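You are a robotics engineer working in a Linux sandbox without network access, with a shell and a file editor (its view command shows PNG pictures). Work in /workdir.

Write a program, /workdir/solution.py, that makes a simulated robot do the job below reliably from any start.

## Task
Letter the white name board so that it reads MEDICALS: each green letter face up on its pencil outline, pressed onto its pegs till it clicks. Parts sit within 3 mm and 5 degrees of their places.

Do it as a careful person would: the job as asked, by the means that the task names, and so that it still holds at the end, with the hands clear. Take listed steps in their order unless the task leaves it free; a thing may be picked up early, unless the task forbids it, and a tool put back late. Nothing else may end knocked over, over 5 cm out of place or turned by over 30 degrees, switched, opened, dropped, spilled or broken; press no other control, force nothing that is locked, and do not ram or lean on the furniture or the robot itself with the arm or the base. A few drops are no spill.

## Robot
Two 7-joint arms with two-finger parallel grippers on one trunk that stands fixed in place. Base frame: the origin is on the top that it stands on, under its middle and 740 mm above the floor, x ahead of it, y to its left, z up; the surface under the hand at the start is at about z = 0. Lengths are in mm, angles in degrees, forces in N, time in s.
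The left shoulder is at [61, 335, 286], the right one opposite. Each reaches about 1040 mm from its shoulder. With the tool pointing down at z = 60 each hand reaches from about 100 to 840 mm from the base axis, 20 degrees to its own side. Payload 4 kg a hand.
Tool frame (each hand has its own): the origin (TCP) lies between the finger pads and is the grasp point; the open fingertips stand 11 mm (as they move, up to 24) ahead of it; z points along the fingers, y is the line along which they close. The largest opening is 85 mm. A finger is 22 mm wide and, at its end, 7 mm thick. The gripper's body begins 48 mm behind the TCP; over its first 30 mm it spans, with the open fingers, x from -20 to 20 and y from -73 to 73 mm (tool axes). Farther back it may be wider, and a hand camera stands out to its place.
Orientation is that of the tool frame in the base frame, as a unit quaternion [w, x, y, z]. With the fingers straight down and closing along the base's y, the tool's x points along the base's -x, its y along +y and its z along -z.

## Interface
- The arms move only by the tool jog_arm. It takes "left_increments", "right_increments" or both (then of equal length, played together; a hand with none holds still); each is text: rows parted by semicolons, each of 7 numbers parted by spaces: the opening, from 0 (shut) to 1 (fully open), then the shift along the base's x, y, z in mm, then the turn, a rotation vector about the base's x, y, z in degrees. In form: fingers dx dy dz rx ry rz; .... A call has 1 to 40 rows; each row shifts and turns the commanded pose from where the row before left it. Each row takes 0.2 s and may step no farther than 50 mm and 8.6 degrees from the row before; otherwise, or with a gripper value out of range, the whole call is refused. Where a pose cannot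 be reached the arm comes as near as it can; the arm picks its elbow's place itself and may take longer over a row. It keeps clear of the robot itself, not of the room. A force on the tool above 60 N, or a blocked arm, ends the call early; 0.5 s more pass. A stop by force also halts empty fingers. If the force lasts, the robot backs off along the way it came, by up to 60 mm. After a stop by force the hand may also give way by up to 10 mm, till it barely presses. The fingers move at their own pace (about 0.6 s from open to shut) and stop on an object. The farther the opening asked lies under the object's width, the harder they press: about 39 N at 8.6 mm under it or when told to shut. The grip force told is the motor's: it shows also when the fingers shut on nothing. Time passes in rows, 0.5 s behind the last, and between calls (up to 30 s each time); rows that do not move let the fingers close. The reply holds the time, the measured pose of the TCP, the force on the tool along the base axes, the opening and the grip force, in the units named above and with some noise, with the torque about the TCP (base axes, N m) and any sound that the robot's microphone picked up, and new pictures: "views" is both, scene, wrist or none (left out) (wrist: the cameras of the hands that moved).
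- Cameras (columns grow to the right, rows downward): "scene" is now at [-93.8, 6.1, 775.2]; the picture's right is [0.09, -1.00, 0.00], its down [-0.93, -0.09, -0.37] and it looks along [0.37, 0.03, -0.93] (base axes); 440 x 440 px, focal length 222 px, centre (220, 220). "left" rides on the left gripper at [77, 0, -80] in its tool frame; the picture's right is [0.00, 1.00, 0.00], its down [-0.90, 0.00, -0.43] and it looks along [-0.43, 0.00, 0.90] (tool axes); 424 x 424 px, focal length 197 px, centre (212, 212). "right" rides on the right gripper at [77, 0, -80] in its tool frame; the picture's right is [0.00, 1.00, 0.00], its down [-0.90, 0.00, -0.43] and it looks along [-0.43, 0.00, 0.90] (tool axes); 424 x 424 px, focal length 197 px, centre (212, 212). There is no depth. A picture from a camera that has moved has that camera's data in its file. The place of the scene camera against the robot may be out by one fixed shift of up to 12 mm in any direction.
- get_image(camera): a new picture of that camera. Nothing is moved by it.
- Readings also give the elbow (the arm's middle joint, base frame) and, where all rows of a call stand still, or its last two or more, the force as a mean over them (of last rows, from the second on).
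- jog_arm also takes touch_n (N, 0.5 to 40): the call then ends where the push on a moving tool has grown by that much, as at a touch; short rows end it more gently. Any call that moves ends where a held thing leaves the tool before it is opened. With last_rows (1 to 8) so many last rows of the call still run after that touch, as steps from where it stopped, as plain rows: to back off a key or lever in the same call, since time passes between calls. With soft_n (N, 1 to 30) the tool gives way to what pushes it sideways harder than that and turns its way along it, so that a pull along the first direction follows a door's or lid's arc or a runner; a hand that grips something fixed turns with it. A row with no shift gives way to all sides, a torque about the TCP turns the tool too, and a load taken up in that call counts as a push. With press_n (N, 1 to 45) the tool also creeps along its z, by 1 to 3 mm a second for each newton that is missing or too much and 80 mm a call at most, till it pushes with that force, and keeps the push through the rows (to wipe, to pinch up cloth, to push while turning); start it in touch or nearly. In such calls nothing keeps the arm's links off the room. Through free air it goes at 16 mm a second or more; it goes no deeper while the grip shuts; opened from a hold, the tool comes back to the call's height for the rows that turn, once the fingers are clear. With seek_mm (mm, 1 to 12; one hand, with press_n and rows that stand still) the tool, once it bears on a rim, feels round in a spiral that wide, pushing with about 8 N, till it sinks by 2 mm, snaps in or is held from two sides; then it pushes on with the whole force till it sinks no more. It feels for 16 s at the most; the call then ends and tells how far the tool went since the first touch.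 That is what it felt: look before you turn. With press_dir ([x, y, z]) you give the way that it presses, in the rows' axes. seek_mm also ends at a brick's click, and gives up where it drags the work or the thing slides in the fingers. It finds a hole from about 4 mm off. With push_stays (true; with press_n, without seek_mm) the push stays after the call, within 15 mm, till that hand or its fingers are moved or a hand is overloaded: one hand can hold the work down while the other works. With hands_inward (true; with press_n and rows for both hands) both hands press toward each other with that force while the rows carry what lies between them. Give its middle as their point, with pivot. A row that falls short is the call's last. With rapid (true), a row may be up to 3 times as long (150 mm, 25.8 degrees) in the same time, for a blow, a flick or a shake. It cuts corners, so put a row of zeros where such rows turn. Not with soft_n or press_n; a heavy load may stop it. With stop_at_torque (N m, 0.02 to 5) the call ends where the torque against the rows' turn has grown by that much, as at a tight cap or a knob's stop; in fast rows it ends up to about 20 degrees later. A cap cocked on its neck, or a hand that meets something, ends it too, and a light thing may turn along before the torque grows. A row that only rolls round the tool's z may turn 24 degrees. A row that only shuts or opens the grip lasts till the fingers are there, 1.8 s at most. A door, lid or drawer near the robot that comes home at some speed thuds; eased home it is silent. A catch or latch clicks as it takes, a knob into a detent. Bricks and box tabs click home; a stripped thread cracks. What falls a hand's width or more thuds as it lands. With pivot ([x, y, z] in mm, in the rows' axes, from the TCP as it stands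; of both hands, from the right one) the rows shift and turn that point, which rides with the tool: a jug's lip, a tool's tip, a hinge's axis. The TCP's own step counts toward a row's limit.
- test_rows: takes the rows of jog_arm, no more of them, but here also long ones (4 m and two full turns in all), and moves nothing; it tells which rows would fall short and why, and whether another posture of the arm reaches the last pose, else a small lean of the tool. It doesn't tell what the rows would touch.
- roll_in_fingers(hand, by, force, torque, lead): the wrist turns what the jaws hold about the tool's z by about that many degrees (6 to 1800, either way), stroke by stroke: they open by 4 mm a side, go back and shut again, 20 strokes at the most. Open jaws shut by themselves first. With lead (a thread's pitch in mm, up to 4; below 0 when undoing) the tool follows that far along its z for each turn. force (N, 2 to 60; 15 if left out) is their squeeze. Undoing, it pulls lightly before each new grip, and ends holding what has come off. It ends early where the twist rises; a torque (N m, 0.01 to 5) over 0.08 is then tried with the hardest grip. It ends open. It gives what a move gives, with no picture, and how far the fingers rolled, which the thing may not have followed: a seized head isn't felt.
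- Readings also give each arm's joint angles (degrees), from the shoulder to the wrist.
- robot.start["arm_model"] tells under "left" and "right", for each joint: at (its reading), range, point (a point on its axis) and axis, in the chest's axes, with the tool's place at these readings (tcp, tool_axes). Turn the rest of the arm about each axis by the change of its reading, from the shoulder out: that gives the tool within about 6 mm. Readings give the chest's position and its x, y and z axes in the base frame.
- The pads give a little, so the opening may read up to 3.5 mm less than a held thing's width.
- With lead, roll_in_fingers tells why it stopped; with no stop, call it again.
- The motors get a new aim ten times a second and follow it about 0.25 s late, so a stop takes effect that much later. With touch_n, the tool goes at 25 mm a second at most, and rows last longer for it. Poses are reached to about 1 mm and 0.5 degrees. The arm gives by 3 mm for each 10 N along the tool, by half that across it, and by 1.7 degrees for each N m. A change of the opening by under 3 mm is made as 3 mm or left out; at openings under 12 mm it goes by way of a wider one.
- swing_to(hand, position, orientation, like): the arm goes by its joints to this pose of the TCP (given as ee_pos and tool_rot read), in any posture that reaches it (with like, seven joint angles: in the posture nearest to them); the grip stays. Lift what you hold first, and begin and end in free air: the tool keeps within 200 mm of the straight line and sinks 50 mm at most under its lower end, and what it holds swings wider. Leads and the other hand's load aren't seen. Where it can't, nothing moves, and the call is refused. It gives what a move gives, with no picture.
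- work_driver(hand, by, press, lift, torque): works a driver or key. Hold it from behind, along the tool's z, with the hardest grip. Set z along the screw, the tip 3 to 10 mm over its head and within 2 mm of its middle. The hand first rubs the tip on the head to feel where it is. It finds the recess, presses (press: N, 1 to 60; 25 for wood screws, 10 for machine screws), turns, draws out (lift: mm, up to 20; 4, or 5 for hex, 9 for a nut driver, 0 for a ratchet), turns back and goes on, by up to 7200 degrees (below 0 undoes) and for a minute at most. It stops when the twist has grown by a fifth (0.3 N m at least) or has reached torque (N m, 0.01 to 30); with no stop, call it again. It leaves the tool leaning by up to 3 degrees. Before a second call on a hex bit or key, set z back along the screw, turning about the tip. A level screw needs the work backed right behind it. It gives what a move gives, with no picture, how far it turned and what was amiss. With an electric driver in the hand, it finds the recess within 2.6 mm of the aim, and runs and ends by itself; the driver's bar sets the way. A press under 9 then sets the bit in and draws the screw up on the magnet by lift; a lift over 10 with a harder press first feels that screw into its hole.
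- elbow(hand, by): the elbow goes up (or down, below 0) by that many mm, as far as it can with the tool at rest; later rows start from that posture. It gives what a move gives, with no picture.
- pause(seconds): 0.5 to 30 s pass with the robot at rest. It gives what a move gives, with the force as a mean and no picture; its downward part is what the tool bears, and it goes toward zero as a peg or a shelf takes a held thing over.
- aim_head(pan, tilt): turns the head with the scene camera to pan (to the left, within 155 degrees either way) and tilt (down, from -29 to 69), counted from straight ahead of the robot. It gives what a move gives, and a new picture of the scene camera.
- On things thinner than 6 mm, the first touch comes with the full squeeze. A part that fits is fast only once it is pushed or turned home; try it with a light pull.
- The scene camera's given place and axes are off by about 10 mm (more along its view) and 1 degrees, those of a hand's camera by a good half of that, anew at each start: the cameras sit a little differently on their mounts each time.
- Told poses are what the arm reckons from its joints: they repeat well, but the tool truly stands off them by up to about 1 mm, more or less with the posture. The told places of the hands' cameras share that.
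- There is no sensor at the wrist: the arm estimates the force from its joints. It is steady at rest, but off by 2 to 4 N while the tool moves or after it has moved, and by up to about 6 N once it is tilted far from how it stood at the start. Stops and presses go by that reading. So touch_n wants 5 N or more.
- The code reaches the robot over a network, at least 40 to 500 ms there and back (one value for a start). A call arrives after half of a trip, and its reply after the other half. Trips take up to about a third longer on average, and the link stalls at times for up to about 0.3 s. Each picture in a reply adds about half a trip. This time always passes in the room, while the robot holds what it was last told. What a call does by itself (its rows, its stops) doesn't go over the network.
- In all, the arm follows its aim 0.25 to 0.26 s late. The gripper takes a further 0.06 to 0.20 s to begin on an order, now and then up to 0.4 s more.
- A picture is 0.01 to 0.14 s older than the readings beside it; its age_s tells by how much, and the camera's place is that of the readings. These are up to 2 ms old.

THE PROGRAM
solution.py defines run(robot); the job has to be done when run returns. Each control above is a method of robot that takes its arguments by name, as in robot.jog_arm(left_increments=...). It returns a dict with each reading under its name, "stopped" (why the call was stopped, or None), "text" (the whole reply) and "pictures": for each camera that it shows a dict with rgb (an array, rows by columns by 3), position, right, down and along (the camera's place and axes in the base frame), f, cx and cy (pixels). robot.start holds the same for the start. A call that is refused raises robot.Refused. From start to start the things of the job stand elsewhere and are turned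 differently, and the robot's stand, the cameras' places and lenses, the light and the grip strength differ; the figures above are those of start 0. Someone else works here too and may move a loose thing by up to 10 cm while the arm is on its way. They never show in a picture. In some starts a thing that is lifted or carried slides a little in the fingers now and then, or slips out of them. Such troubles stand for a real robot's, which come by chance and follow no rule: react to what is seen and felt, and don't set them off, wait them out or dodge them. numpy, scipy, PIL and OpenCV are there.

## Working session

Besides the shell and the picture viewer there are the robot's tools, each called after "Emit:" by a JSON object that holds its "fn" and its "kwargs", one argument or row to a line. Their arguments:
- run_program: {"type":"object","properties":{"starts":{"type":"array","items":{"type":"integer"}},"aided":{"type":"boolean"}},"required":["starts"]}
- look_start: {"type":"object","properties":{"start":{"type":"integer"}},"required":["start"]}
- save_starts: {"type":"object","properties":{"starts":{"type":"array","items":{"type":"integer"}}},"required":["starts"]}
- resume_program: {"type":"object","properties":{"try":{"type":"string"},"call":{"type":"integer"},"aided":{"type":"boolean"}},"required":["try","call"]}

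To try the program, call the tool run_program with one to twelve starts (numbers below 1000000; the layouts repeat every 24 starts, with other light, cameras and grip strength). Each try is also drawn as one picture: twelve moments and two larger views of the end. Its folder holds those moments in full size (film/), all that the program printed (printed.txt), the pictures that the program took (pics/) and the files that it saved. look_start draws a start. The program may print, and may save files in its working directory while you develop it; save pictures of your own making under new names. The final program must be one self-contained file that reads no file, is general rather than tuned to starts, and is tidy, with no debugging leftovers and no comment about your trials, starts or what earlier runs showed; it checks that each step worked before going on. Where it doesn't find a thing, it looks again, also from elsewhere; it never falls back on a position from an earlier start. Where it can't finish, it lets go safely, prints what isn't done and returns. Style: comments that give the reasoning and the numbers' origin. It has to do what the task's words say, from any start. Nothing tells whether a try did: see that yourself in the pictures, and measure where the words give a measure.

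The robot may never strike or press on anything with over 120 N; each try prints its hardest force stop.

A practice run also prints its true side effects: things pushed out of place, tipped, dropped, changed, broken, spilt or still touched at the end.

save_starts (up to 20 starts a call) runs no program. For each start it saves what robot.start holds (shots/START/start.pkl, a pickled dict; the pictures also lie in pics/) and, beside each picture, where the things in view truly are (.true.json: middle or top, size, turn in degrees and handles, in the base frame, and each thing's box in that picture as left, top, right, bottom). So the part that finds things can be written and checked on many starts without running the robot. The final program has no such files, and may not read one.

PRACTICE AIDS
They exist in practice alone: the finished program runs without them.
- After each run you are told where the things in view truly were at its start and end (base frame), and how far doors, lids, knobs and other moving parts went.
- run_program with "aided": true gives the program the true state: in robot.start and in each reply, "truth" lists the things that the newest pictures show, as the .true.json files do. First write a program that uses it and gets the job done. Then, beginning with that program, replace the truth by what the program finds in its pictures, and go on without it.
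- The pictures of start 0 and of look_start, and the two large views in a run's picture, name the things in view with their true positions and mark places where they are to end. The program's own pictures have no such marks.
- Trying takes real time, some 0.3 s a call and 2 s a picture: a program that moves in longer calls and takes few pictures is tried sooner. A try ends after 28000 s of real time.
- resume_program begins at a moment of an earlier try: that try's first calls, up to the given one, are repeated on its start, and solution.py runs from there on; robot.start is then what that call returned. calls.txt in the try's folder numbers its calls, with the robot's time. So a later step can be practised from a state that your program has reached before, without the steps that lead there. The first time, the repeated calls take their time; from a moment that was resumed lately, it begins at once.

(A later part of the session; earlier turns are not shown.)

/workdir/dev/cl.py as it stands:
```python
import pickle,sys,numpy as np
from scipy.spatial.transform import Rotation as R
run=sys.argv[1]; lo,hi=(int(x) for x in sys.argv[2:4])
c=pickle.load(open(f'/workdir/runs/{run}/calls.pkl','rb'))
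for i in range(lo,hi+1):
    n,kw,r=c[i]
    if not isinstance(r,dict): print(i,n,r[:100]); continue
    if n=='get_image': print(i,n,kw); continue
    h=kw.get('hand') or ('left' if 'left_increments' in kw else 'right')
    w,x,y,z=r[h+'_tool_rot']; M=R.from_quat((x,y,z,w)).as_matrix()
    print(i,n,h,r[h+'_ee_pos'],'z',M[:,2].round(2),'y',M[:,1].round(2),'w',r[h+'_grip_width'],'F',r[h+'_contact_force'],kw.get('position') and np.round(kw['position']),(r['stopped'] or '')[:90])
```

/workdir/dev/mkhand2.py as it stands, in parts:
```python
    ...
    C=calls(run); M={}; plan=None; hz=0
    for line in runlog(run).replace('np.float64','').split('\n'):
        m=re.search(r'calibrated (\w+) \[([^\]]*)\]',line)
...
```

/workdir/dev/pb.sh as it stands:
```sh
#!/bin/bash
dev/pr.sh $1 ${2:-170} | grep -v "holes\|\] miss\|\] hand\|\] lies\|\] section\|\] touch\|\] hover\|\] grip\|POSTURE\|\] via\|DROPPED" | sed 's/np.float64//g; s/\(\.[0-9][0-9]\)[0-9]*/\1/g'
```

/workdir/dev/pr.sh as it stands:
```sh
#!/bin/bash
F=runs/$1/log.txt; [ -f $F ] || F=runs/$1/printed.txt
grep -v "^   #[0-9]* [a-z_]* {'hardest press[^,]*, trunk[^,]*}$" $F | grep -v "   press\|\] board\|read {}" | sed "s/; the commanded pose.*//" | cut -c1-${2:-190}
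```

Emit:
{"fn": "run_program", "kwargs": {
  "starts": [500,501,502,503,504,505,506,507,508,509,510,511]
}}

```text
start 500: the program ran to its end; ended at 490 s after 234 calls; force stops 0; side effects: none; picture: runs/043_start500/film.png
truly, at the start (base frame, mm): name board middle [211.0, -53.0, 13.0], turned 88.0 degrees; letter m middle [407.0, -202.0, 8.0], turned 39.0 degrees; letter e middle [367.0, -25.0, 8.0], turned 92.0 degrees; letter d middle [360.0, 180.0, 8.0], turned 170.0 degrees; letter i middle [200.0, -360.0, 7.0], turned 116.0 degrees; letter c middle [338.0, -288.0, 8.0], turned 116.0 degrees; letter a middle [336.0, -104.0, 8.0], turned -77.0 degrees; letter l middle [464.0, 64.0, 8.0], turned -164.0 degrees; letter s middle [326.0, 319.0, 8.0], turned 145.0 degrees; spring clamp middle [570.0, 131.0, 12.0], turned -110.0 degrees; steel parts dish middle [540.0, -70.0, 21.0], turned 90.0 degrees; insulating tape middle [560.0, -240.0, 10.0], turned 90.0 degrees; duct tape middle [540.0, 330.0, 24.0], turned 90.0 degrees; cross screwdriver middle [248.0, -455.0, 15.0], turned -180.0 degrees
truly, at the end (base frame, mm): name board middle [212.0, -53.0, 13.0], turned 88.0 degrees; letter m middle [227.0, -222.0, 26.0], turned 88.0 degrees; letter e middle [228.0, -164.0, 26.0], turned 88.0 degrees; letter d middle [230.0, -111.0, 26.0], turned 88.0 degrees; letter i middle [231.0, -70.0, 26.0], turned -92.0 degrees; letter c middle [233.0, -30.0, 26.0], turned 88.0 degrees; letter a middle [234.0, 23.0, 26.0], turned 88.0 degrees; letter l middle [236.0, 75.0, 26.0], turned 88.0 degrees; letter s middle [237.0, 122.0, 26.0], turned 88.0 degrees
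The board reads MEDICALS. | troubles 1 ["didn't get where it was sent"]

start 501: the program ran to its end; ended at 520 s after 220 calls; force stops 0; side effects: none; picture: runs/043_start501/film.png
truly, at the start (base frame, mm): name board middle [237.0, 93.0, 13.0], turned -80.0 degrees; letter m middle [455.0, 107.0, 8.0], turned -62.0 degrees; letter e middle [447.0, -155.0, 8.0], turned -170.0 degrees; letter d middle [483.0, 291.0, 8.0], turned 27.0 degrees; letter i middle [497.0, 17.0, 7.0], turned -146.0 degrees; letter c middle [559.0, -170.0, 8.0], turned 77.0 degrees; letter a middle [397.0, -20.0, 8.0], turned 129.0 degrees; letter l middle [336.0, 439.0, 8.0], turned -99.0 degrees; letter s middle [435.0, 201.0, 8.0], turned 138.0 degrees; cross screwdriver middle [348.0, -305.0, 15.0], turned -180.0 degrees; spring clamp middle [670.0, 281.0, 12.0], turned -110.0 degrees; insulating tape middle [660.0, -90.0, 10.0], turned 90.0 degrees; duct tape middle [640.0, 480.0, 24.0], turned 90.0 degrees; name slat middle [468.0, -440.0, 6.0], turned -90.0 degrees; hours slat middle [406.0, -450.0, 6.0], turned -90.0 degrees; steel parts dish middle [640.0, 80.0, 21.0], turned 90.0 degrees
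truly, at the end (base frame, mm): name board middle [237.0, 95.0, 13.0], turned -81.0 degrees; letter m middle [190.0, 258.0, 26.0], turned -81.0 degrees; letter e middle [199.0, 201.0, 26.0], turned -81.0 degrees; letter d middle [208.0, 148.0, 26.0], turned -80.0 degrees; letter i middle [215.0, 108.0, 26.0], turned 100.0 degrees; letter c middle [222.0, 68.0, 26.0], turned -81.0 degrees; letter a middle [230.0, 15.0, 26.0], turned -81.0 degrees; letter l middle [239.0, -36.0, 26.0], turned -80.0 degrees; letter s middle [246.0, -81.0, 26.0], turned 99.0 degrees
The board reads MEDICALS. | troubles 0 []

start 502: the program ran to its end; ended at 544 s after 217 calls; force stops 0; side effects: none; picture: runs/043_start502/film.png
truly, at the start (base frame, mm): name board middle [255.0, -87.0, 13.0], turned 102.0 degrees; letter m middle [514.0, 48.0, 8.0], turned -159.0 degrees; letter e middle [597.0, -274.0, 8.0], turned -162.0 degrees; letter d middle [381.0, 351.0, 8.0], turned -58.0 degrees; letter i middle [474.0, -85.0, 7.0], turned -159.0 degrees; letter c middle [448.0, -326.0, 8.0], turned 104.0 degrees; letter a middle [487.0, -206.0, 8.0], turned 88.0 degrees; letter l middle [297.0, 242.0, 8.0], turned 15.0 degrees; letter s middle [493.0, 190.0, 8.0], turned -113.0 degrees; cross screwdriver middle [348.0, -405.0, 15.0], turned -180.0 degrees; name slat middle [468.0, -540.0, 6.0], turned -90.0 degrees; hours slat middle [406.0, -550.0, 6.0], turned -90.0 degrees; leaflet middle [632.0, -630.0, 133.0], turned -90.0 degrees; spring clamp middle [670.0, 181.0, 12.0], turned -110.0 degrees; steel parts dish middle [640.0, -20.0, 21.0], turned 90.0 degrees; door sign board middle [293.0, -590.0, 12.0], turned -90.0 degrees
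truly, at the end (base frame, mm): name board middle [255.0, -87.0, 13.0], turned 102.0 degrees; letter m middle [310.0, -248.0, 26.0], turned 103.0 degrees; letter e middle [298.0, -191.0, 26.0], turned 102.0 degrees; letter d middle [287.0, -140.0, 26.0], turned 102.0 degrees; letter i middle [278.0, -99.0, 26.0], turned 103.0 degrees; letter c middle [269.0, -60.0, 26.0], turned 102.0 degrees; letter a middle [258.0, -8.0, 26.0], turned 102.0 degrees; letter l middle [247.0, 43.0, 26.0], turned 102.0 degrees; letter s middle [237.0, 88.0, 26.0], turned 102.0 degrees
The board reads MEDICALS. | troubles 0 []

start 503: the program ran to its end; ended at 416 s after 205 calls; force stops 0; side effects: none; picture: runs/043_start503/film.png
truly, at the start (base frame, mm): name board middle [297.0, 134.0, 13.0], turned -88.0 degrees; letter m middle [439.0, 88.0, 8.0], turned -84.0 degrees; letter e middle [456.0, -178.0, 8.0], turned 17.0 degrees; letter d middle [518.0, 258.0, 8.0], turned 153.0 degrees; letter i middle [284.0, -136.0, 7.0], turned 104.0 degrees; letter c middle [494.0, 169.0, 8.0], turned 91.0 degrees; letter a middle [461.0, -79.0, 8.0], turned 172.0 degrees; letter l middle [428.0, 273.0, 8.0], turned -67.0 degrees; letter s middle [450.0, 3.0, 8.0], turned -166.0 degrees; name slat middle [468.0, -390.0, 6.0], turned -90.0 degrees; leaflet middle [632.0, -480.0, 133.0], turned -90.0 degrees; cross screwdriver middle [348.0, -255.0, 15.0], turned -180.0 degrees; hours slat middle [406.0, -400.0, 6.0], turned -90.0 degrees; steel parts dish middle [640.0, 130.0, 21.0], turned 90.0 degrees; door sign board middle [293.0, -440.0, 12.0], turned -90.0 degrees; insulating tape middle [660.0, -40.0, 10.0], turned 90.0 degrees
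truly, at the end (base frame, mm): name board middle [297.0, 135.0, 13.0], turned -88.0 degrees; letter m middle [271.0, 303.0, 26.0], turned -88.0 degrees; letter e middle [273.0, 245.0, 26.0], turned -88.0 degrees; letter d middle [275.0, 192.0, 26.0], turned -88.0 degrees; letter i middle [276.0, 151.0, 26.0], turned -88.0 degrees; letter c middle [278.0, 111.0, 26.0], turned -88.0 degrees; letter a middle [279.0, 57.0, 26.0], turned -88.0 degrees; letter l middle [281.0, 5.0, 26.0], turned -89.0 degrees; letter s middle [283.0, -41.0, 26.0], turned 92.0 degrees
The board reads MEDICALS. | troubles 0 []

start 504: the program ran to its end; ended at 470 s after 219 calls; force stops 0; side effects: none; picture: runs/043_start504/film.png
truly, at the start (base frame, mm): name board middle [206.0, -38.0, 13.0], turned -83.0 degrees; letter m middle [402.0, -133.0, 8.0], turned 145.0 degrees; letter e middle [546.0, -142.0, 8.0], turned -65.0 degrees; letter d middle [331.0, 397.0, 8.0], turned 163.0 degrees; letter i middle [349.0, -5.0, 7.0], turned 163.0 degrees; letter c middle [357.0, -275.0, 8.0], turned 60.0 degrees; letter a middle [453.0, -248.0, 8.0], turned -30.0 degrees; letter l middle [424.0, 125.0, 8.0], turned 94.0 degrees; letter s middle [509.0, 89.0, 8.0], turned -1.0 degrees; cross screwdriver middle [348.0, -405.0, 15.0], turned -180.0 degrees; name slat middle [468.0, -540.0, 6.0], turned -90.0 degrees; hours slat middle [406.0, -550.0, 6.0], turned -90.0 degrees; spring clamp middle [670.0, 181.0, 12.0], turned -110.0 degrees; insulating tape middle [660.0, -190.0, 10.0], turned 90.0 degrees; steel parts dish middle [640.0, -20.0, 21.0], turned 90.0 degrees; door sign board middle [293.0, -590.0, 12.0], turned -90.0 degrees
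truly, at the end (base frame, mm): name board middle [207.0, -38.0, 13.0], turned -83.0 degrees; letter m middle [168.0, 128.0, 26.0], turned -83.0 degrees; letter e middle [174.0, 70.0, 26.0], turned -83.0 degrees; letter d middle [180.0, 17.0, 26.0], turned -83.0 degrees; letter i middle [185.0, -24.0, 26.0], turned -84.0 degrees; letter c middle [190.0, -64.0, 26.0], turned -83.0 degrees; letter a middle [196.0, -117.0, 26.0], turned -84.0 degrees; letter l middle [202.0, -168.0, 26.0], turned -83.0 degrees; letter s middle [207.0, -214.0, 26.0], turned -83.0 degrees
The board reads MEDICALS. | troubles 0 []

start 505: the program ran to its end; ended at 463 s after 217 calls; force stops 0; side effects: none; picture: runs/043_start505/film.png
truly, at the start (base frame, mm): name board middle [269.0, 60.0, 13.0], turned 83.0 degrees; letter m middle [503.0, 211.0, 8.0], turned 151.0 degrees; letter e middle [421.0, 13.0, 8.0], turned -88.0 degrees; letter d middle [552.0, 322.0, 8.0], turned -45.0 degrees; letter i middle [449.0, -178.0, 7.0], turned -23.0 degrees; letter c middle [519.0, -190.0, 8.0], turned 9.0 degrees; letter a middle [499.0, 104.0, 8.0], turned 130.0 degrees; letter l middle [335.0, 377.0, 8.0], turned 116.0 degrees; letter s middle [442.0, 385.0, 8.0], turned -108.0 degrees; spring clamp middle [670.0, 281.0, 12.0], turned -110.0 degrees; cross screwdriver middle [348.0, -305.0, 15.0], turned -180.0 degrees; insulating tape middle [660.0, -90.0, 10.0], turned 90.0 degrees; duct tape middle [640.0, 480.0, 24.0], turned 90.0 degrees; steel parts dish middle [640.0, 80.0, 21.0], turned 90.0 degrees; name slat middle [468.0, -440.0, 6.0], turned -90.0 degrees; hours slat middle [406.0, -450.0, 6.0], turned -90.0 degrees
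truly, at the end (base frame, mm): name board middle [269.0, 60.0, 13.0], turned 83.0 degrees; letter m middle [268.0, -110.0, 26.0], turned 83.0 degrees; letter e middle [275.0, -53.0, 26.0], turned 83.0 degrees; letter d middle [282.0, 0.0, 26.0], turned 83.0 degrees; letter i middle [287.0, 41.0, 26.0], turned -97.0 degrees; letter c middle [292.0, 81.0, 26.0], turned 83.0 degrees; letter a middle [299.0, 134.0, 26.0], turned 83.0 degrees; letter l middle [306.0, 185.0, 26.0], turned 82.0 degrees; letter s middle [312.0, 231.0, 26.0], turned 83.0 degrees
The board reads MEDICALS. | troubles 1 ["ingers didn't close on the A"]

start 506: the program ran to its end; ended at 526 s after 234 calls; force stops 0; side effects: none; picture: runs/043_start506/film.png
truly, at the start (base frame, mm): name board middle [251.0, -33.0, 13.0], turned 85.0 degrees; letter m middle [531.0, -101.0, 8.0], turned -169.0 degrees; letter e middle [400.0, -119.0, 8.0], turned -93.0 degrees; letter d middle [412.0, 359.0, 8.0], turned -6.0 degrees; letter i middle [453.0, -238.0, 7.0], turned 131.0 degrees; letter c middle [442.0, -23.0, 8.0], turned -54.0 degrees; letter a middle [412.0, 77.0, 8.0], turned -148.0 degrees; letter l middle [280.0, 282.0, 8.0], turned -149.0 degrees; letter s middle [487.0, 268.0, 8.0], turned -137.0 degrees; cross screwdriver middle [348.0, -305.0, 15.0], turned -180.0 degrees; spring clamp middle [670.0, 281.0, 12.0], turned -110.0 degrees; steel parts dish middle [640.0, 80.0, 21.0], turned 90.0 degrees; insulating tape middle [660.0, -90.0, 10.0], turned 90.0 degrees; duct tape middle [640.0, 480.0, 24.0], turned 90.0 degrees; name slat middle [468.0, -440.0, 6.0], turned -90.0 degrees; hours slat middle [406.0, -450.0, 6.0], turned -90.0 degrees
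truly, at the end (base frame, mm): name board middle [251.0, -33.0, 13.0], turned 85.0 degrees; letter m middle [256.0, -204.0, 26.0], turned 85.0 degrees; letter e middle [261.0, -146.0, 26.0], turned 85.0 degrees; letter d middle [266.0, -93.0, 26.0], turned 85.0 degrees; letter i middle [269.0, -52.0, 26.0], turned -95.0 degrees; letter c middle [273.0, -12.0, 26.0], turned 85.0 degrees; letter a middle [278.0, 42.0, 26.0], turned 85.0 degrees; letter l middle [282.0, 93.0, 26.0], turned 84.0 degrees; letter s middle [286.0, 139.0, 26.0], turned -95.0 degrees
The board reads MEDICALS. | troubles 2 ['he left hand lost its letter', "ingers didn't close on the A"]

start 507: the program ran to its end; ended at 527 s after 262 calls; force stops 0; side effects: none; picture: runs/043_start507/film.png
truly, at the start (base frame, mm): name board middle [274.0, -16.0, 13.0], turned -84.0 degrees; letter m middle [415.0, 202.0, 8.0], turned -174.0 degrees; letter e middle [465.0, -207.0, 8.0], turned -166.0 degrees; letter d middle [509.0, -101.0, 8.0], turned 77.0 degrees; letter i middle [574.0, -185.0, 7.0], turned 26.0 degrees; letter c middle [435.0, -327.0, 8.0], turned 115.0 degrees; letter a middle [462.0, 25.0, 8.0], turned -127.0 degrees; letter l middle [261.0, 310.0, 8.0], turned -6.0 degrees; letter s middle [439.0, 281.0, 8.0], turned 22.0 degrees; insulating tape middle [660.0, -190.0, 10.0], turned 90.0 degrees; steel parts dish middle [640.0, -20.0, 21.0], turned 90.0 degrees; cross screwdriver middle [348.0, -405.0, 15.0], turned -180.0 degrees; spring clamp middle [670.0, 181.0, 12.0], turned -110.0 degrees; duct tape middle [640.0, 380.0, 24.0], turned 90.0 degrees; name slat middle [468.0, -540.0, 6.0], turned -90.0 degrees; hours slat middle [406.0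, -550.0, 6.0], turned -90.0 degrees
truly, at the end (base frame, mm): name board middle [275.0, -16.0, 13.0], turned -84.0 degrees; letter m middle [237.0, 150.0, 26.0], turned -84.0 degrees; letter e middle [243.0, 93.0, 26.0], turned -84.0 degrees; letter d middle [249.0, 40.0, 26.0], turned -84.0 degrees; letter i middle [253.0, -1.0, 26.0], turned -84.0 degrees; letter c middle [257.0, -41.0, 26.0], turned -84.0 degrees; letter a middle [263.0, -94.0, 26.0], turned -84.0 degrees; letter l middle [268.0, -146.0, 26.0], turned -84.0 degrees; letter s middle [273.0, -192.0, 26.0], turned -84.0 degrees
The board reads MEDICALS. | troubles 3 ['e right hand lost its letter', 'he left hand lost its letter']

start 508: the program ran to its end; ended at 497 s after 231 calls; force stops 0; side effects: none; picture: runs/043_start508/film.png
truly, at the start (base frame, mm): name board middle [223.0, 19.0, 13.0], turned -93.0 degrees; letter m middle [497.0, -152.0, 8.0], turned 3.0 degrees; letter e middle [363.0, -183.0, 8.0], turned 113.0 degrees; letter d middle [429.0, 217.0, 8.0], turned 1.0 degrees; letter i middle [464.0, -245.0, 7.0], turned -103.0 degrees; letter c middle [387.0, -297.0, 8.0], turned 98.0 degrees; letter a middle [400.0, 45.0, 8.0], turned -29.0 degrees; letter l middle [161.0, 347.0, 8.0], turned 12.0 degrees; letter s middle [405.0, 315.0, 8.0], turned -95.0 degrees; steel parts dish middle [590.0, 30.0, 21.0], turned 90.0 degrees; insulating tape middle [610.0, -140.0, 10.0], turned 90.0 degrees; spring clamp middle [620.0, 231.0, 12.0], turned -110.0 degrees; cross screwdriver middle [298.0, -355.0, 15.0], turned -180.0 degrees; duct tape middle [590.0, 430.0, 24.0], turned 90.0 degrees; name slat middle [418.0, -490.0, 6.0], turned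 -90.0 degrees; hours slat middle [356.0, -500.0, 6.0], turned -90.0 degrees
truly, at the end (base frame, mm): name board middle [225.0, 19.0, 13.0], turned -93.0 degrees; letter m middle [215.0, 189.0, 26.0], turned -93.0 degrees; letter e middle [211.0, 131.0, 26.0], turned -93.0 degrees; letter d middle [209.0, 79.0, 26.0], turned -93.0 degrees; letter i middle [206.0, 37.0, 26.0], turned -94.0 degrees; letter c middle [204.0, -3.0, 26.0], turned -93.0 degrees; letter a middle [201.0, -56.0, 26.0], turned -93.0 degrees; letter l middle [198.0, -108.0, 26.0], turned -93.0 degrees; letter s middle [196.0, -154.0, 26.0], turned 87.0 degrees
The board reads MEDICALS. | troubles 0 []

start 509: the program ran to its end; ended at 681 s after 285 calls; force stops 0; side effects: none; picture: runs/043_start509/film.png
truly, at the start (base frame, mm): name board middle [213.0, 52.0, 13.0], turned -93.0 degrees; letter m middle [348.0, -143.0, 8.0], turned -176.0 degrees; letter e middle [553.0, -84.0, 8.0], turned 20.0 degrees; letter d middle [354.0, 378.0, 8.0], turned 0.0 degrees; letter i middle [409.0, 11.0, 7.0], turned -9.0 degrees; letter c middle [485.0, -231.0, 8.0], turned -5.0 degrees; letter a middle [370.0, 111.0, 8.0], turned -154.0 degrees; letter l middle [511.0, 272.0, 8.0], turned 82.0 degrees; letter s middle [372.0, 509.0, 8.0], turned -179.0 degrees; insulating tape middle [660.0, -90.0, 10.0], turned 90.0 degrees; steel parts dish middle [640.0, 80.0, 21.0], turned 90.0 degrees; spring clamp middle [670.0, 281.0, 12.0], turned -110.0 degrees; duct tape middle [640.0, 480.0, 24.0], turned 90.0 degrees; cross screwdriver middle [348.0, -305.0, 15.0], turned -180.0 degrees; name slat middle [468.0, -440.0, 6.0], turned -90.0 degrees
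truly, at the end (base frame, mm): name board middle [213.0, 52.0, 13.0], turned -93.0 degrees; letter m middle [201.0, 221.0, 26.0], turned -93.0 degrees; letter e middle [198.0, 163.0, 26.0], turned -93.0 degrees; letter d middle [196.0, 110.0, 26.0], turned -92.0 degrees; letter i middle [194.0, 69.0, 26.0], turned 88.0 degrees; letter c middle [192.0, 29.0, 26.0], turned -93.0 degrees; letter a middle [189.0, -24.0, 26.0], turned -93.0 degrees; letter l middle [187.0, -76.0, 26.0], turned -93.0 degrees; letter s middle [185.0, -122.0, 26.0], turned 87.0 degrees
The board reads MEDICALS. | troubles 3 ["didn't get where it was sent", 'e right hand lost its letter']

start 510: the program ran to its end; ended at 489 s after 228 calls; force stops 0; side effects: none; picture: runs/043_start510/film.png
truly, at the start (base frame, mm): name board middle [280.0, 78.0, 13.0], turned -85.0 degrees; letter m middle [429.0, 55.0, 8.0], turned -121.0 degrees; letter e middle [520.0, 47.0, 8.0], turned -171.0 degrees; letter d middle [521.0, 201.0, 8.0], turned 108.0 degrees; letter i middle [563.0, -246.0, 7.0], turned -168.0 degrees; letter c middle [549.0, -81.0, 8.0], turned 118.0 degrees; letter a middle [418.0, -172.0, 8.0], turned -16.0 degrees; letter l middle [480.0, 386.0, 8.0], turned -158.0 degrees; letter s middle [447.0, 156.0, 8.0], turned -180.0 degrees; cross screwdriver middle [348.0, -305.0, 15.0], turned -180.0 degrees; insulating tape middle [660.0, -90.0, 10.0], turned 90.0 degrees; name slat middle [468.0, -440.0, 6.0], turned -90.0 degrees; steel parts dish middle [640.0, 80.0, 21.0], turned 90.0 degrees; hours slat middle [406.0, -450.0, 6.0], turned -90.0 degrees; leaflet middle [632.0, -530.0, 133.0], turned -90.0 degrees; spring clamp middle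 [670.0, 281.0, 12.0], turned -110.0 degrees
truly, at the end (base frame, mm): name board middle [292.0, 80.0, 13.0], turned -88.0 degrees; letter m middle [267.0, 248.0, 26.0], turned -88.0 degrees; letter e middle [269.0, 190.0, 26.0], turned -88.0 degrees; letter d middle [270.0, 137.0, 26.0], turned -88.0 degrees; letter i middle [272.0, 96.0, 26.0], turned 92.0 degrees; letter c middle [273.0, 55.0, 26.0], turned -88.0 degrees; letter a middle [275.0, 2.0, 26.0], turned -88.0 degrees; letter l middle [276.0, -50.0, 26.0], turned -89.0 degrees; letter s middle [278.0, -96.0, 26.0], turned -88.0 degrees
The board reads MEDICALS. | troubles 1 ["ingers didn't close on the C"]

start 511: the program ran to its end; ended at 432 s after 225 calls; force stops 0; side effects: none; picture: runs/043_start511/film.png
truly, at the start (base frame, mm): name board middle [216.0, -39.0, 13.0], turned -91.0 degrees; letter m middle [403.0, 122.0, 8.0], turned 8.0 degrees; letter e middle [377.0, -175.0, 8.0], turned -155.0 degrees; letter d middle [463.0, -71.0, 8.0], turned -27.0 degrees; letter i middle [322.0, -334.0, 7.0], turned -74.0 degrees; letter c middle [439.0, -257.0, 8.0], turned 172.0 degrees; letter a middle [378.0, -85.0, 8.0], turned -118.0 degrees; letter l middle [346.0, 270.0, 8.0], turned 46.0 degrees; letter s middle [352.0, 3.0, 8.0], turned -26.0 degrees; spring clamp middle [620.0, 131.0, 12.0], turned -110.0 degrees; steel parts dish middle [590.0, -70.0, 21.0], turned 90.0 degrees; cross screwdriver middle [298.0, -455.0, 15.0], turned -180.0 degrees; insulating tape middle [610.0, -240.0, 10.0], turned 90.0 degrees; name slat middle [418.0, -590.0, 6.0], turned -90.0 degrees; duct tape middle [590.0, 330.0, 24.0], turned 90.0 degrees; hours slat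 middle [356.0, -600.0, 6.0], turned -90.0 degrees
truly, at the end (base frame, mm): name board middle [216.0, -38.0, 13.0], turned -91.0 degrees; letter m middle [200.0, 131.0, 26.0], turned -91.0 degrees; letter e middle [198.0, 73.0, 26.0], turned -91.0 degrees; letter d middle [197.0, 20.0, 26.0], turned -91.0 degrees; letter i middle [196.0, -21.0, 26.0], turned -91.0 degrees; letter c middle [195.0, -62.0, 26.0], turned -92.0 degrees; letter a middle [194.0, -115.0, 26.0], turned -92.0 degrees; letter l middle [193.0, -167.0, 26.0], turned -91.0 degrees; letter s middle [192.0, -213.0, 26.0], turned -91.0 degrees
The board reads MEDICALS. | troubles 1 ['e right hand lost its letter']
```

```bash
cd /workdir; dev/pb.sh 043_start510 150 | grep -v "\] read" | head -50; for r in runs/043_start5*; do echo -n "$(dev/pr.sh $(basename $r) 100 | grep -c 'off wall') "; done; echo; dev/pb.sh 043_start500 150 | grep -B6 -A6 "Trouble"
```

```text
[5 t17] leads [[291.0, -506.0], [586.0, -243.0], [445.0, -175.0], [686.0, -90.0], [579.0, -82.0], [457.0, 53.0], [551.0, 45.0], [475.0, 153.0], [550.0
[7 t22] BOARD [-28.23  10.4   -0.19   0.03  -0.47   0.83]
[9 t26] BOARD [-1.11 -6.12 -0.15  0.26 -0.13 -0.07]
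[11 t34] BOARD [ 6.52  7.71 -0.18 -0.2  -0.24  0.03]
[11 t34] calibrated right [ 5.51 -0.27  0.45 -0.18 -0.11 -0.28] [280.55  77.02  18.     0.     0.   -85.99] 0.26
[13 t42] PLAN C right 0.17 Grip(x=2.5, y=0, heading=180, width=54, pressing=0) True tilt 0
Trouble: the fingers didn't close on the C
[20 t59] PLAN S right 0.63 Grip(x=0, y=0, heading=0, width=54, pressing=0) True tilt 0
   #37 jog_arm {'heard': 'snap'}
[41 t95] PLAN A right 0.77 Grip(x=-9, y=0, heading=180, width=54, pressing=0) True tilt 0
   #58 jog_arm {'heard': 'snap'}
[62 t135] PLAN M right 1.6 Grip(x=0, y=0, heading=90, width=52, pressing=0) True tilt 0
   #82 jog_arm {'heard': 'snap'}
[86 t176] PLAN E right 0.94 Grip(x=-2, y=0, heading=180, width=54, pressing=0) True tilt 0
   #105 jog_arm {'heard': 'snap'}
[109 t214] PLAN D right 2.0 Grip(x=-7, y=0, heading=180, width=54, pressing=0) True tilt 0
   #127 jog_arm {'heard': 'snap'}
[138 t276] BOARD [-2.47 -4.19 -1.47  0.43  0.14  0.05]
[138 t276] calibrated left [-0.33  5.23 -0.57  0.28  0.05 -0.71] [281.08  80.22  18.     0.     0.   -84.9 ] 0.31
[140 t281] PLAN L left 1.17 Grip(x=-9, y=0, heading=180, width=54, pressing=0) True tilt 0
   #153 jog_arm {'the left tool went since the first touch': [-1.2, 2.6, -1.6]}
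[153 t323] seek L [-0.46  2.64  2.21 -0.13  0.27 -2.87] 9.8 t: 323.3
   #155 jog_arm {'heard': 'snap'}
[159 t330] BOARD [10.49  0.55  0.43  0.19 -0.1  -3.07]
[162 t341] PLAN C right 0.76 Grip(x=2.5, y=0, heading=180, width=54, pressing=0) True tilt 0
   #180 jog_arm {'heard': 'snap'}
[184 t385] PLAN I left 3.33 Grip(x=0, y=0, heading=0, width=54, pressing=inf) False tilt 60
[186 t390] off wall False True 185 19
[193 t406] spot [550. -25.   0.] -40.00
[193 t406] off wall True False 13 207
[200 t423] down [-0.07 -0.19 -1.8  -0.3  -0.23 -0.11]
[202 t427] PLAN I left 0.05 Grip(x=0, y=0, heading=0, width=54, pressing=0) True tilt 0
   #216 jog_arm {'the left tool went since the first touch': [0.3, -0.4, 0.0]}
[216 t471] seek I [-0.48 -0.55  1.41 -0.22 -0.62  0.12] 9.1 t: 471.4
   #218 jog_arm {'heard': 'snap'}
The board reads MEDICALS.
0 0 1 0 2 0 0 0 2 2 2 0 
[183 t376] PLAN I right 0.0 Grip(x=0, y=0, heading=0, width=54, pressing=inf) False tilt 60
[186 t381] read {'I': ([370.2, -81.8, 6.2], 90)}
[189 t389] spot [425. -25.   0.] 80.0
[195 t406] down [ 0.67 -0.13 18.6  -0.1  -0.49 -0.1 ]
[195 t406] spot [450.  50.   0.] 20.0
   REFUSED swing_to it found no way there; nothing moved [377.53, 41.60, 112.85]
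Trouble: the right hand didn't get where it was sent
[200 t417] spot [425.  50.   0.] 80.0
[206 t438] down [-0.66  0.51  0.08  0.07 -0.28 -0.13]
[208 t442] PLAN I right 0.13 Grip(x=0, y=0, heading=0, width=54, pressing=0) True tilt 0
[212 t451] read {'I': ([424.3, 48.5, 0.0], 0)}
   #224 jog_arm {'heard': 'snap'}
The board reads MEDICALS.
```

View /workdir/runs/043_start510/film.png

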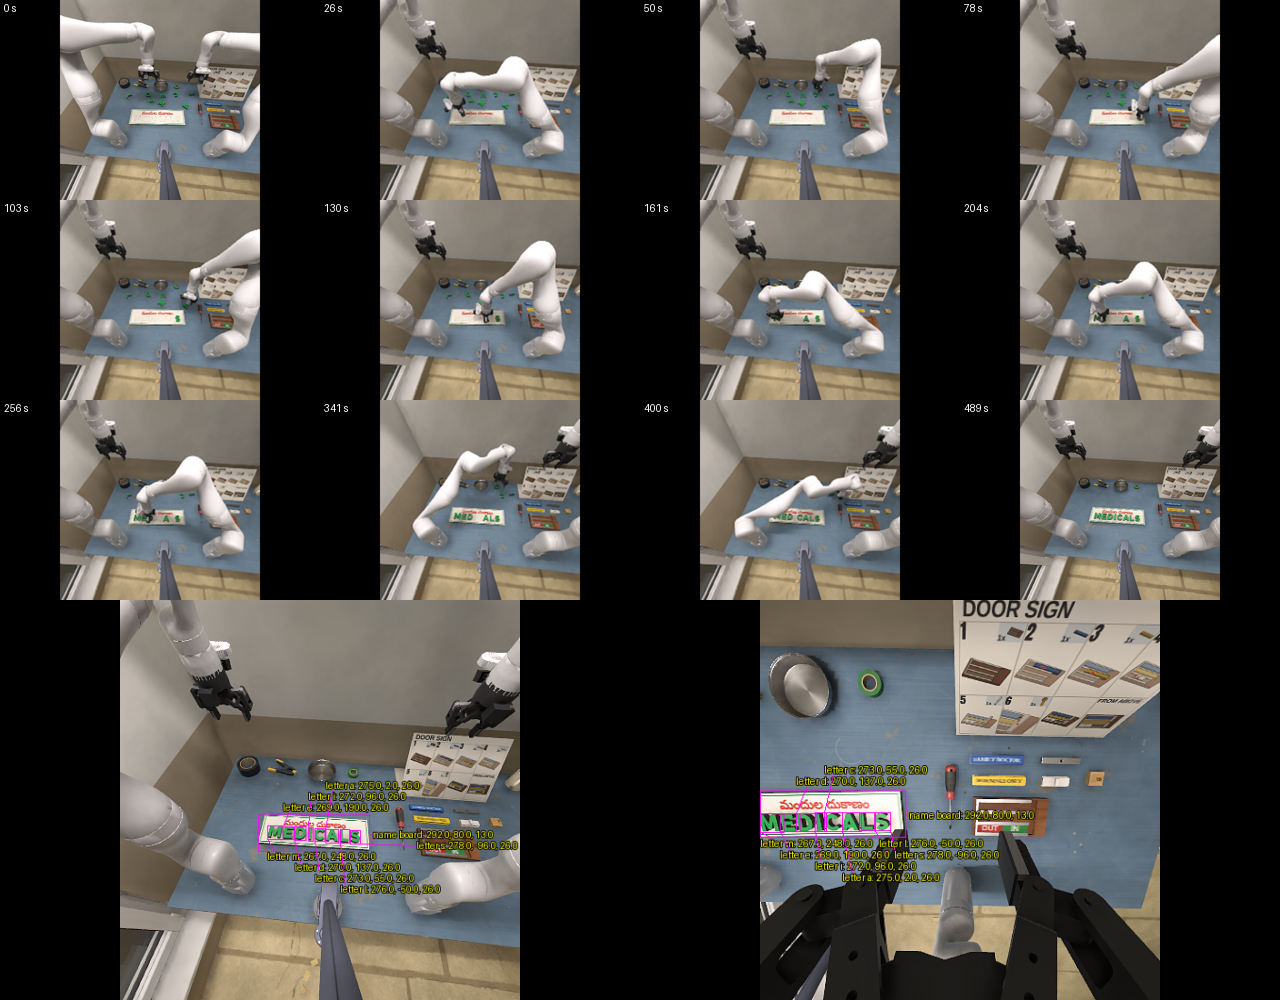

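```bash
cd /workdir; awk '/^\[140 /,/^\[162 /' runs/043_start510/log.txt | sed 's/np.float64//g' | cut -c1-170 | head -60; python3 dev/cl.py 043_start510 146 160
```

```text
[140 t281] read {'L': ([479.6, 387.3, 0.0], 0)}
[140 t281] PLAN L left 1.17 Grip(x=-9, y=0, heading=180, width=54, pressing=0) True tilt 0
[143 t284] read {'L': ([479.2, 387.4, 0.0], 0)}
[143 t284] hover L [-0.45  0.1   0.    0.    0.   -0.05]
[145 t290] grip L 54.0 54
[148 t300] board [-1.35 -1.02  0.72  0.16 -0.05 -0.  ]
[148 t300] hand L 0.46 0.65 0.83 [-0.  0.  0.  0. -0. -0.]
[148 t300] hand L 0.99 0.98 0.83 [ 0.33 -1.43  3.45 -0.42  1.94  0.48]
[148 t300] hand L 0.99 0.98 0.83 [-1.39 -0.78  1.57 -1.86  2.27  1.88]
[148 t300] miss L [ -1.25  -0.72 -45.5    2.18   2.09  -1.72]
[150 t303] board [-0.09 -0.15  0.5   0.16 -0.06 -0.01]
[150 t303] hand L 0.88 0.91 0.97 [ 0.47  0.    0.   -0.    0.   -0.  ]
[150 t303] miss L [-0.54 -0.24 -0.31 -0.01 -0.12 -0.28]
[152 t306] touch L [0.84 0.04 4.41 0.1  0.04 0.44] -0.1
   #153 jog_arm {'the left tool went since the first touch': [-1.2, 2.6, -1.6]}
[153 t323] seek L [-0.46  2.64  2.21 -0.13  0.27 -2.87] 9.8 t: 323.3
[154 t325]    press -0.1 [-4.2, 3.5, 13.7] False
   #155 jog_arm {'heard': 'snap'}
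[155 t326]    press -1.1 [-7.1, 3.9, 16.4] True
[159 t330] BOARD [10.49  0.55  0.43  0.19 -0.1  -3.07]
[159 t330] lies L 0.96 [ 0.09 -0.07 -0.06  0.01 -0.01 -0.11]
[162 t341] section -3.02
146 jog_arm left [488.4, 391.1, 95.4] z [-0. -0. -1.] y [ 0.39 -0.92  0.  ] w 54.0 F [0.5, -0.3, -0.3] None 
147 swing_to left [271.6, -40.9, 95.7] z [ 0.  0. -1.] y [1.   0.09 0.  ] w 54.0 F [0.4, -0.4, 0.3] [272. -41.  95.] 
148 get_image {'camera': 'left'}
149 jog_arm left [270.8, -42.0, 50.3] z [-0.04  0.04 -1.  ] y [ 1.    0.06 -0.03] w 54.0 F [0.1, 0.1, 0.6] None 
150 get_image {'camera': 'left'}
151 jog_arm left [270.7, -43.2, 50.7] z [-0.04  0.04 -1.  ] y [ 1.    0.06 -0.03] w 54.0 F [0.0, -0.1, 1.0] None 
152 jog_arm left [271.1, -42.2, 44.4] z [-0.04  0.04 -1.  ] y [ 1.    0.06 -0.03] w 54.0 F [-1.2, 0.7, -0.1] None stopped in row 9 (left hand): the force on the tool changed by as much as was asked; the c
153 jog_arm left [269.8, -39.6, 42.2] z [-0.04  0.04 -1.  ] y [ 1.    0.01 -0.04] w 54.0 F [-8.0, 2.0, 9.8] None 
154 jog_arm left [272.4, -40.4, 42.1] z [-0.03  0.04 -1.  ] y [ 1.    0.01 -0.03] w 54.0 F [-4.2, 3.5, 13.7] None 
155 jog_arm left [272.1, -40.1, 41.1] z [-0.02  0.04 -1.  ] y [ 1.    0.01 -0.02] w 54.0 F [-7.1, 3.9, 16.4] None 
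156 jog_arm left [274.1, -40.5, 41.0] z [-0.01  0.03 -1.  ] y [ 1.    0.01 -0.01] w 54.0 F [-4.9, 0.8, 9.5] None 
157 jog_arm left [274.1, -40.4, 40.9] z [-0.01  0.03 -1.  ] y [ 1.    0.01 -0.01] w 60.0 F [-0.2, -0.2, 1.7] None 
158 jog_arm left [278.3, -40.0, 90.6] z [-0.01  0.04 -1.  ] y [ 1.    0.02 -0.01] w 60.0 F [0.5, 0.2, 1.6] None 
159 get_image {'camera': 'left'}
160 swing_to left [570.8, -99.3, 145.3] z [-0.  0. -1.] y [-0.64 -0.77  0.  ] w 60.0 F [-0.9, -0.9, 0.3] [ 571. -100.  146.] 
```

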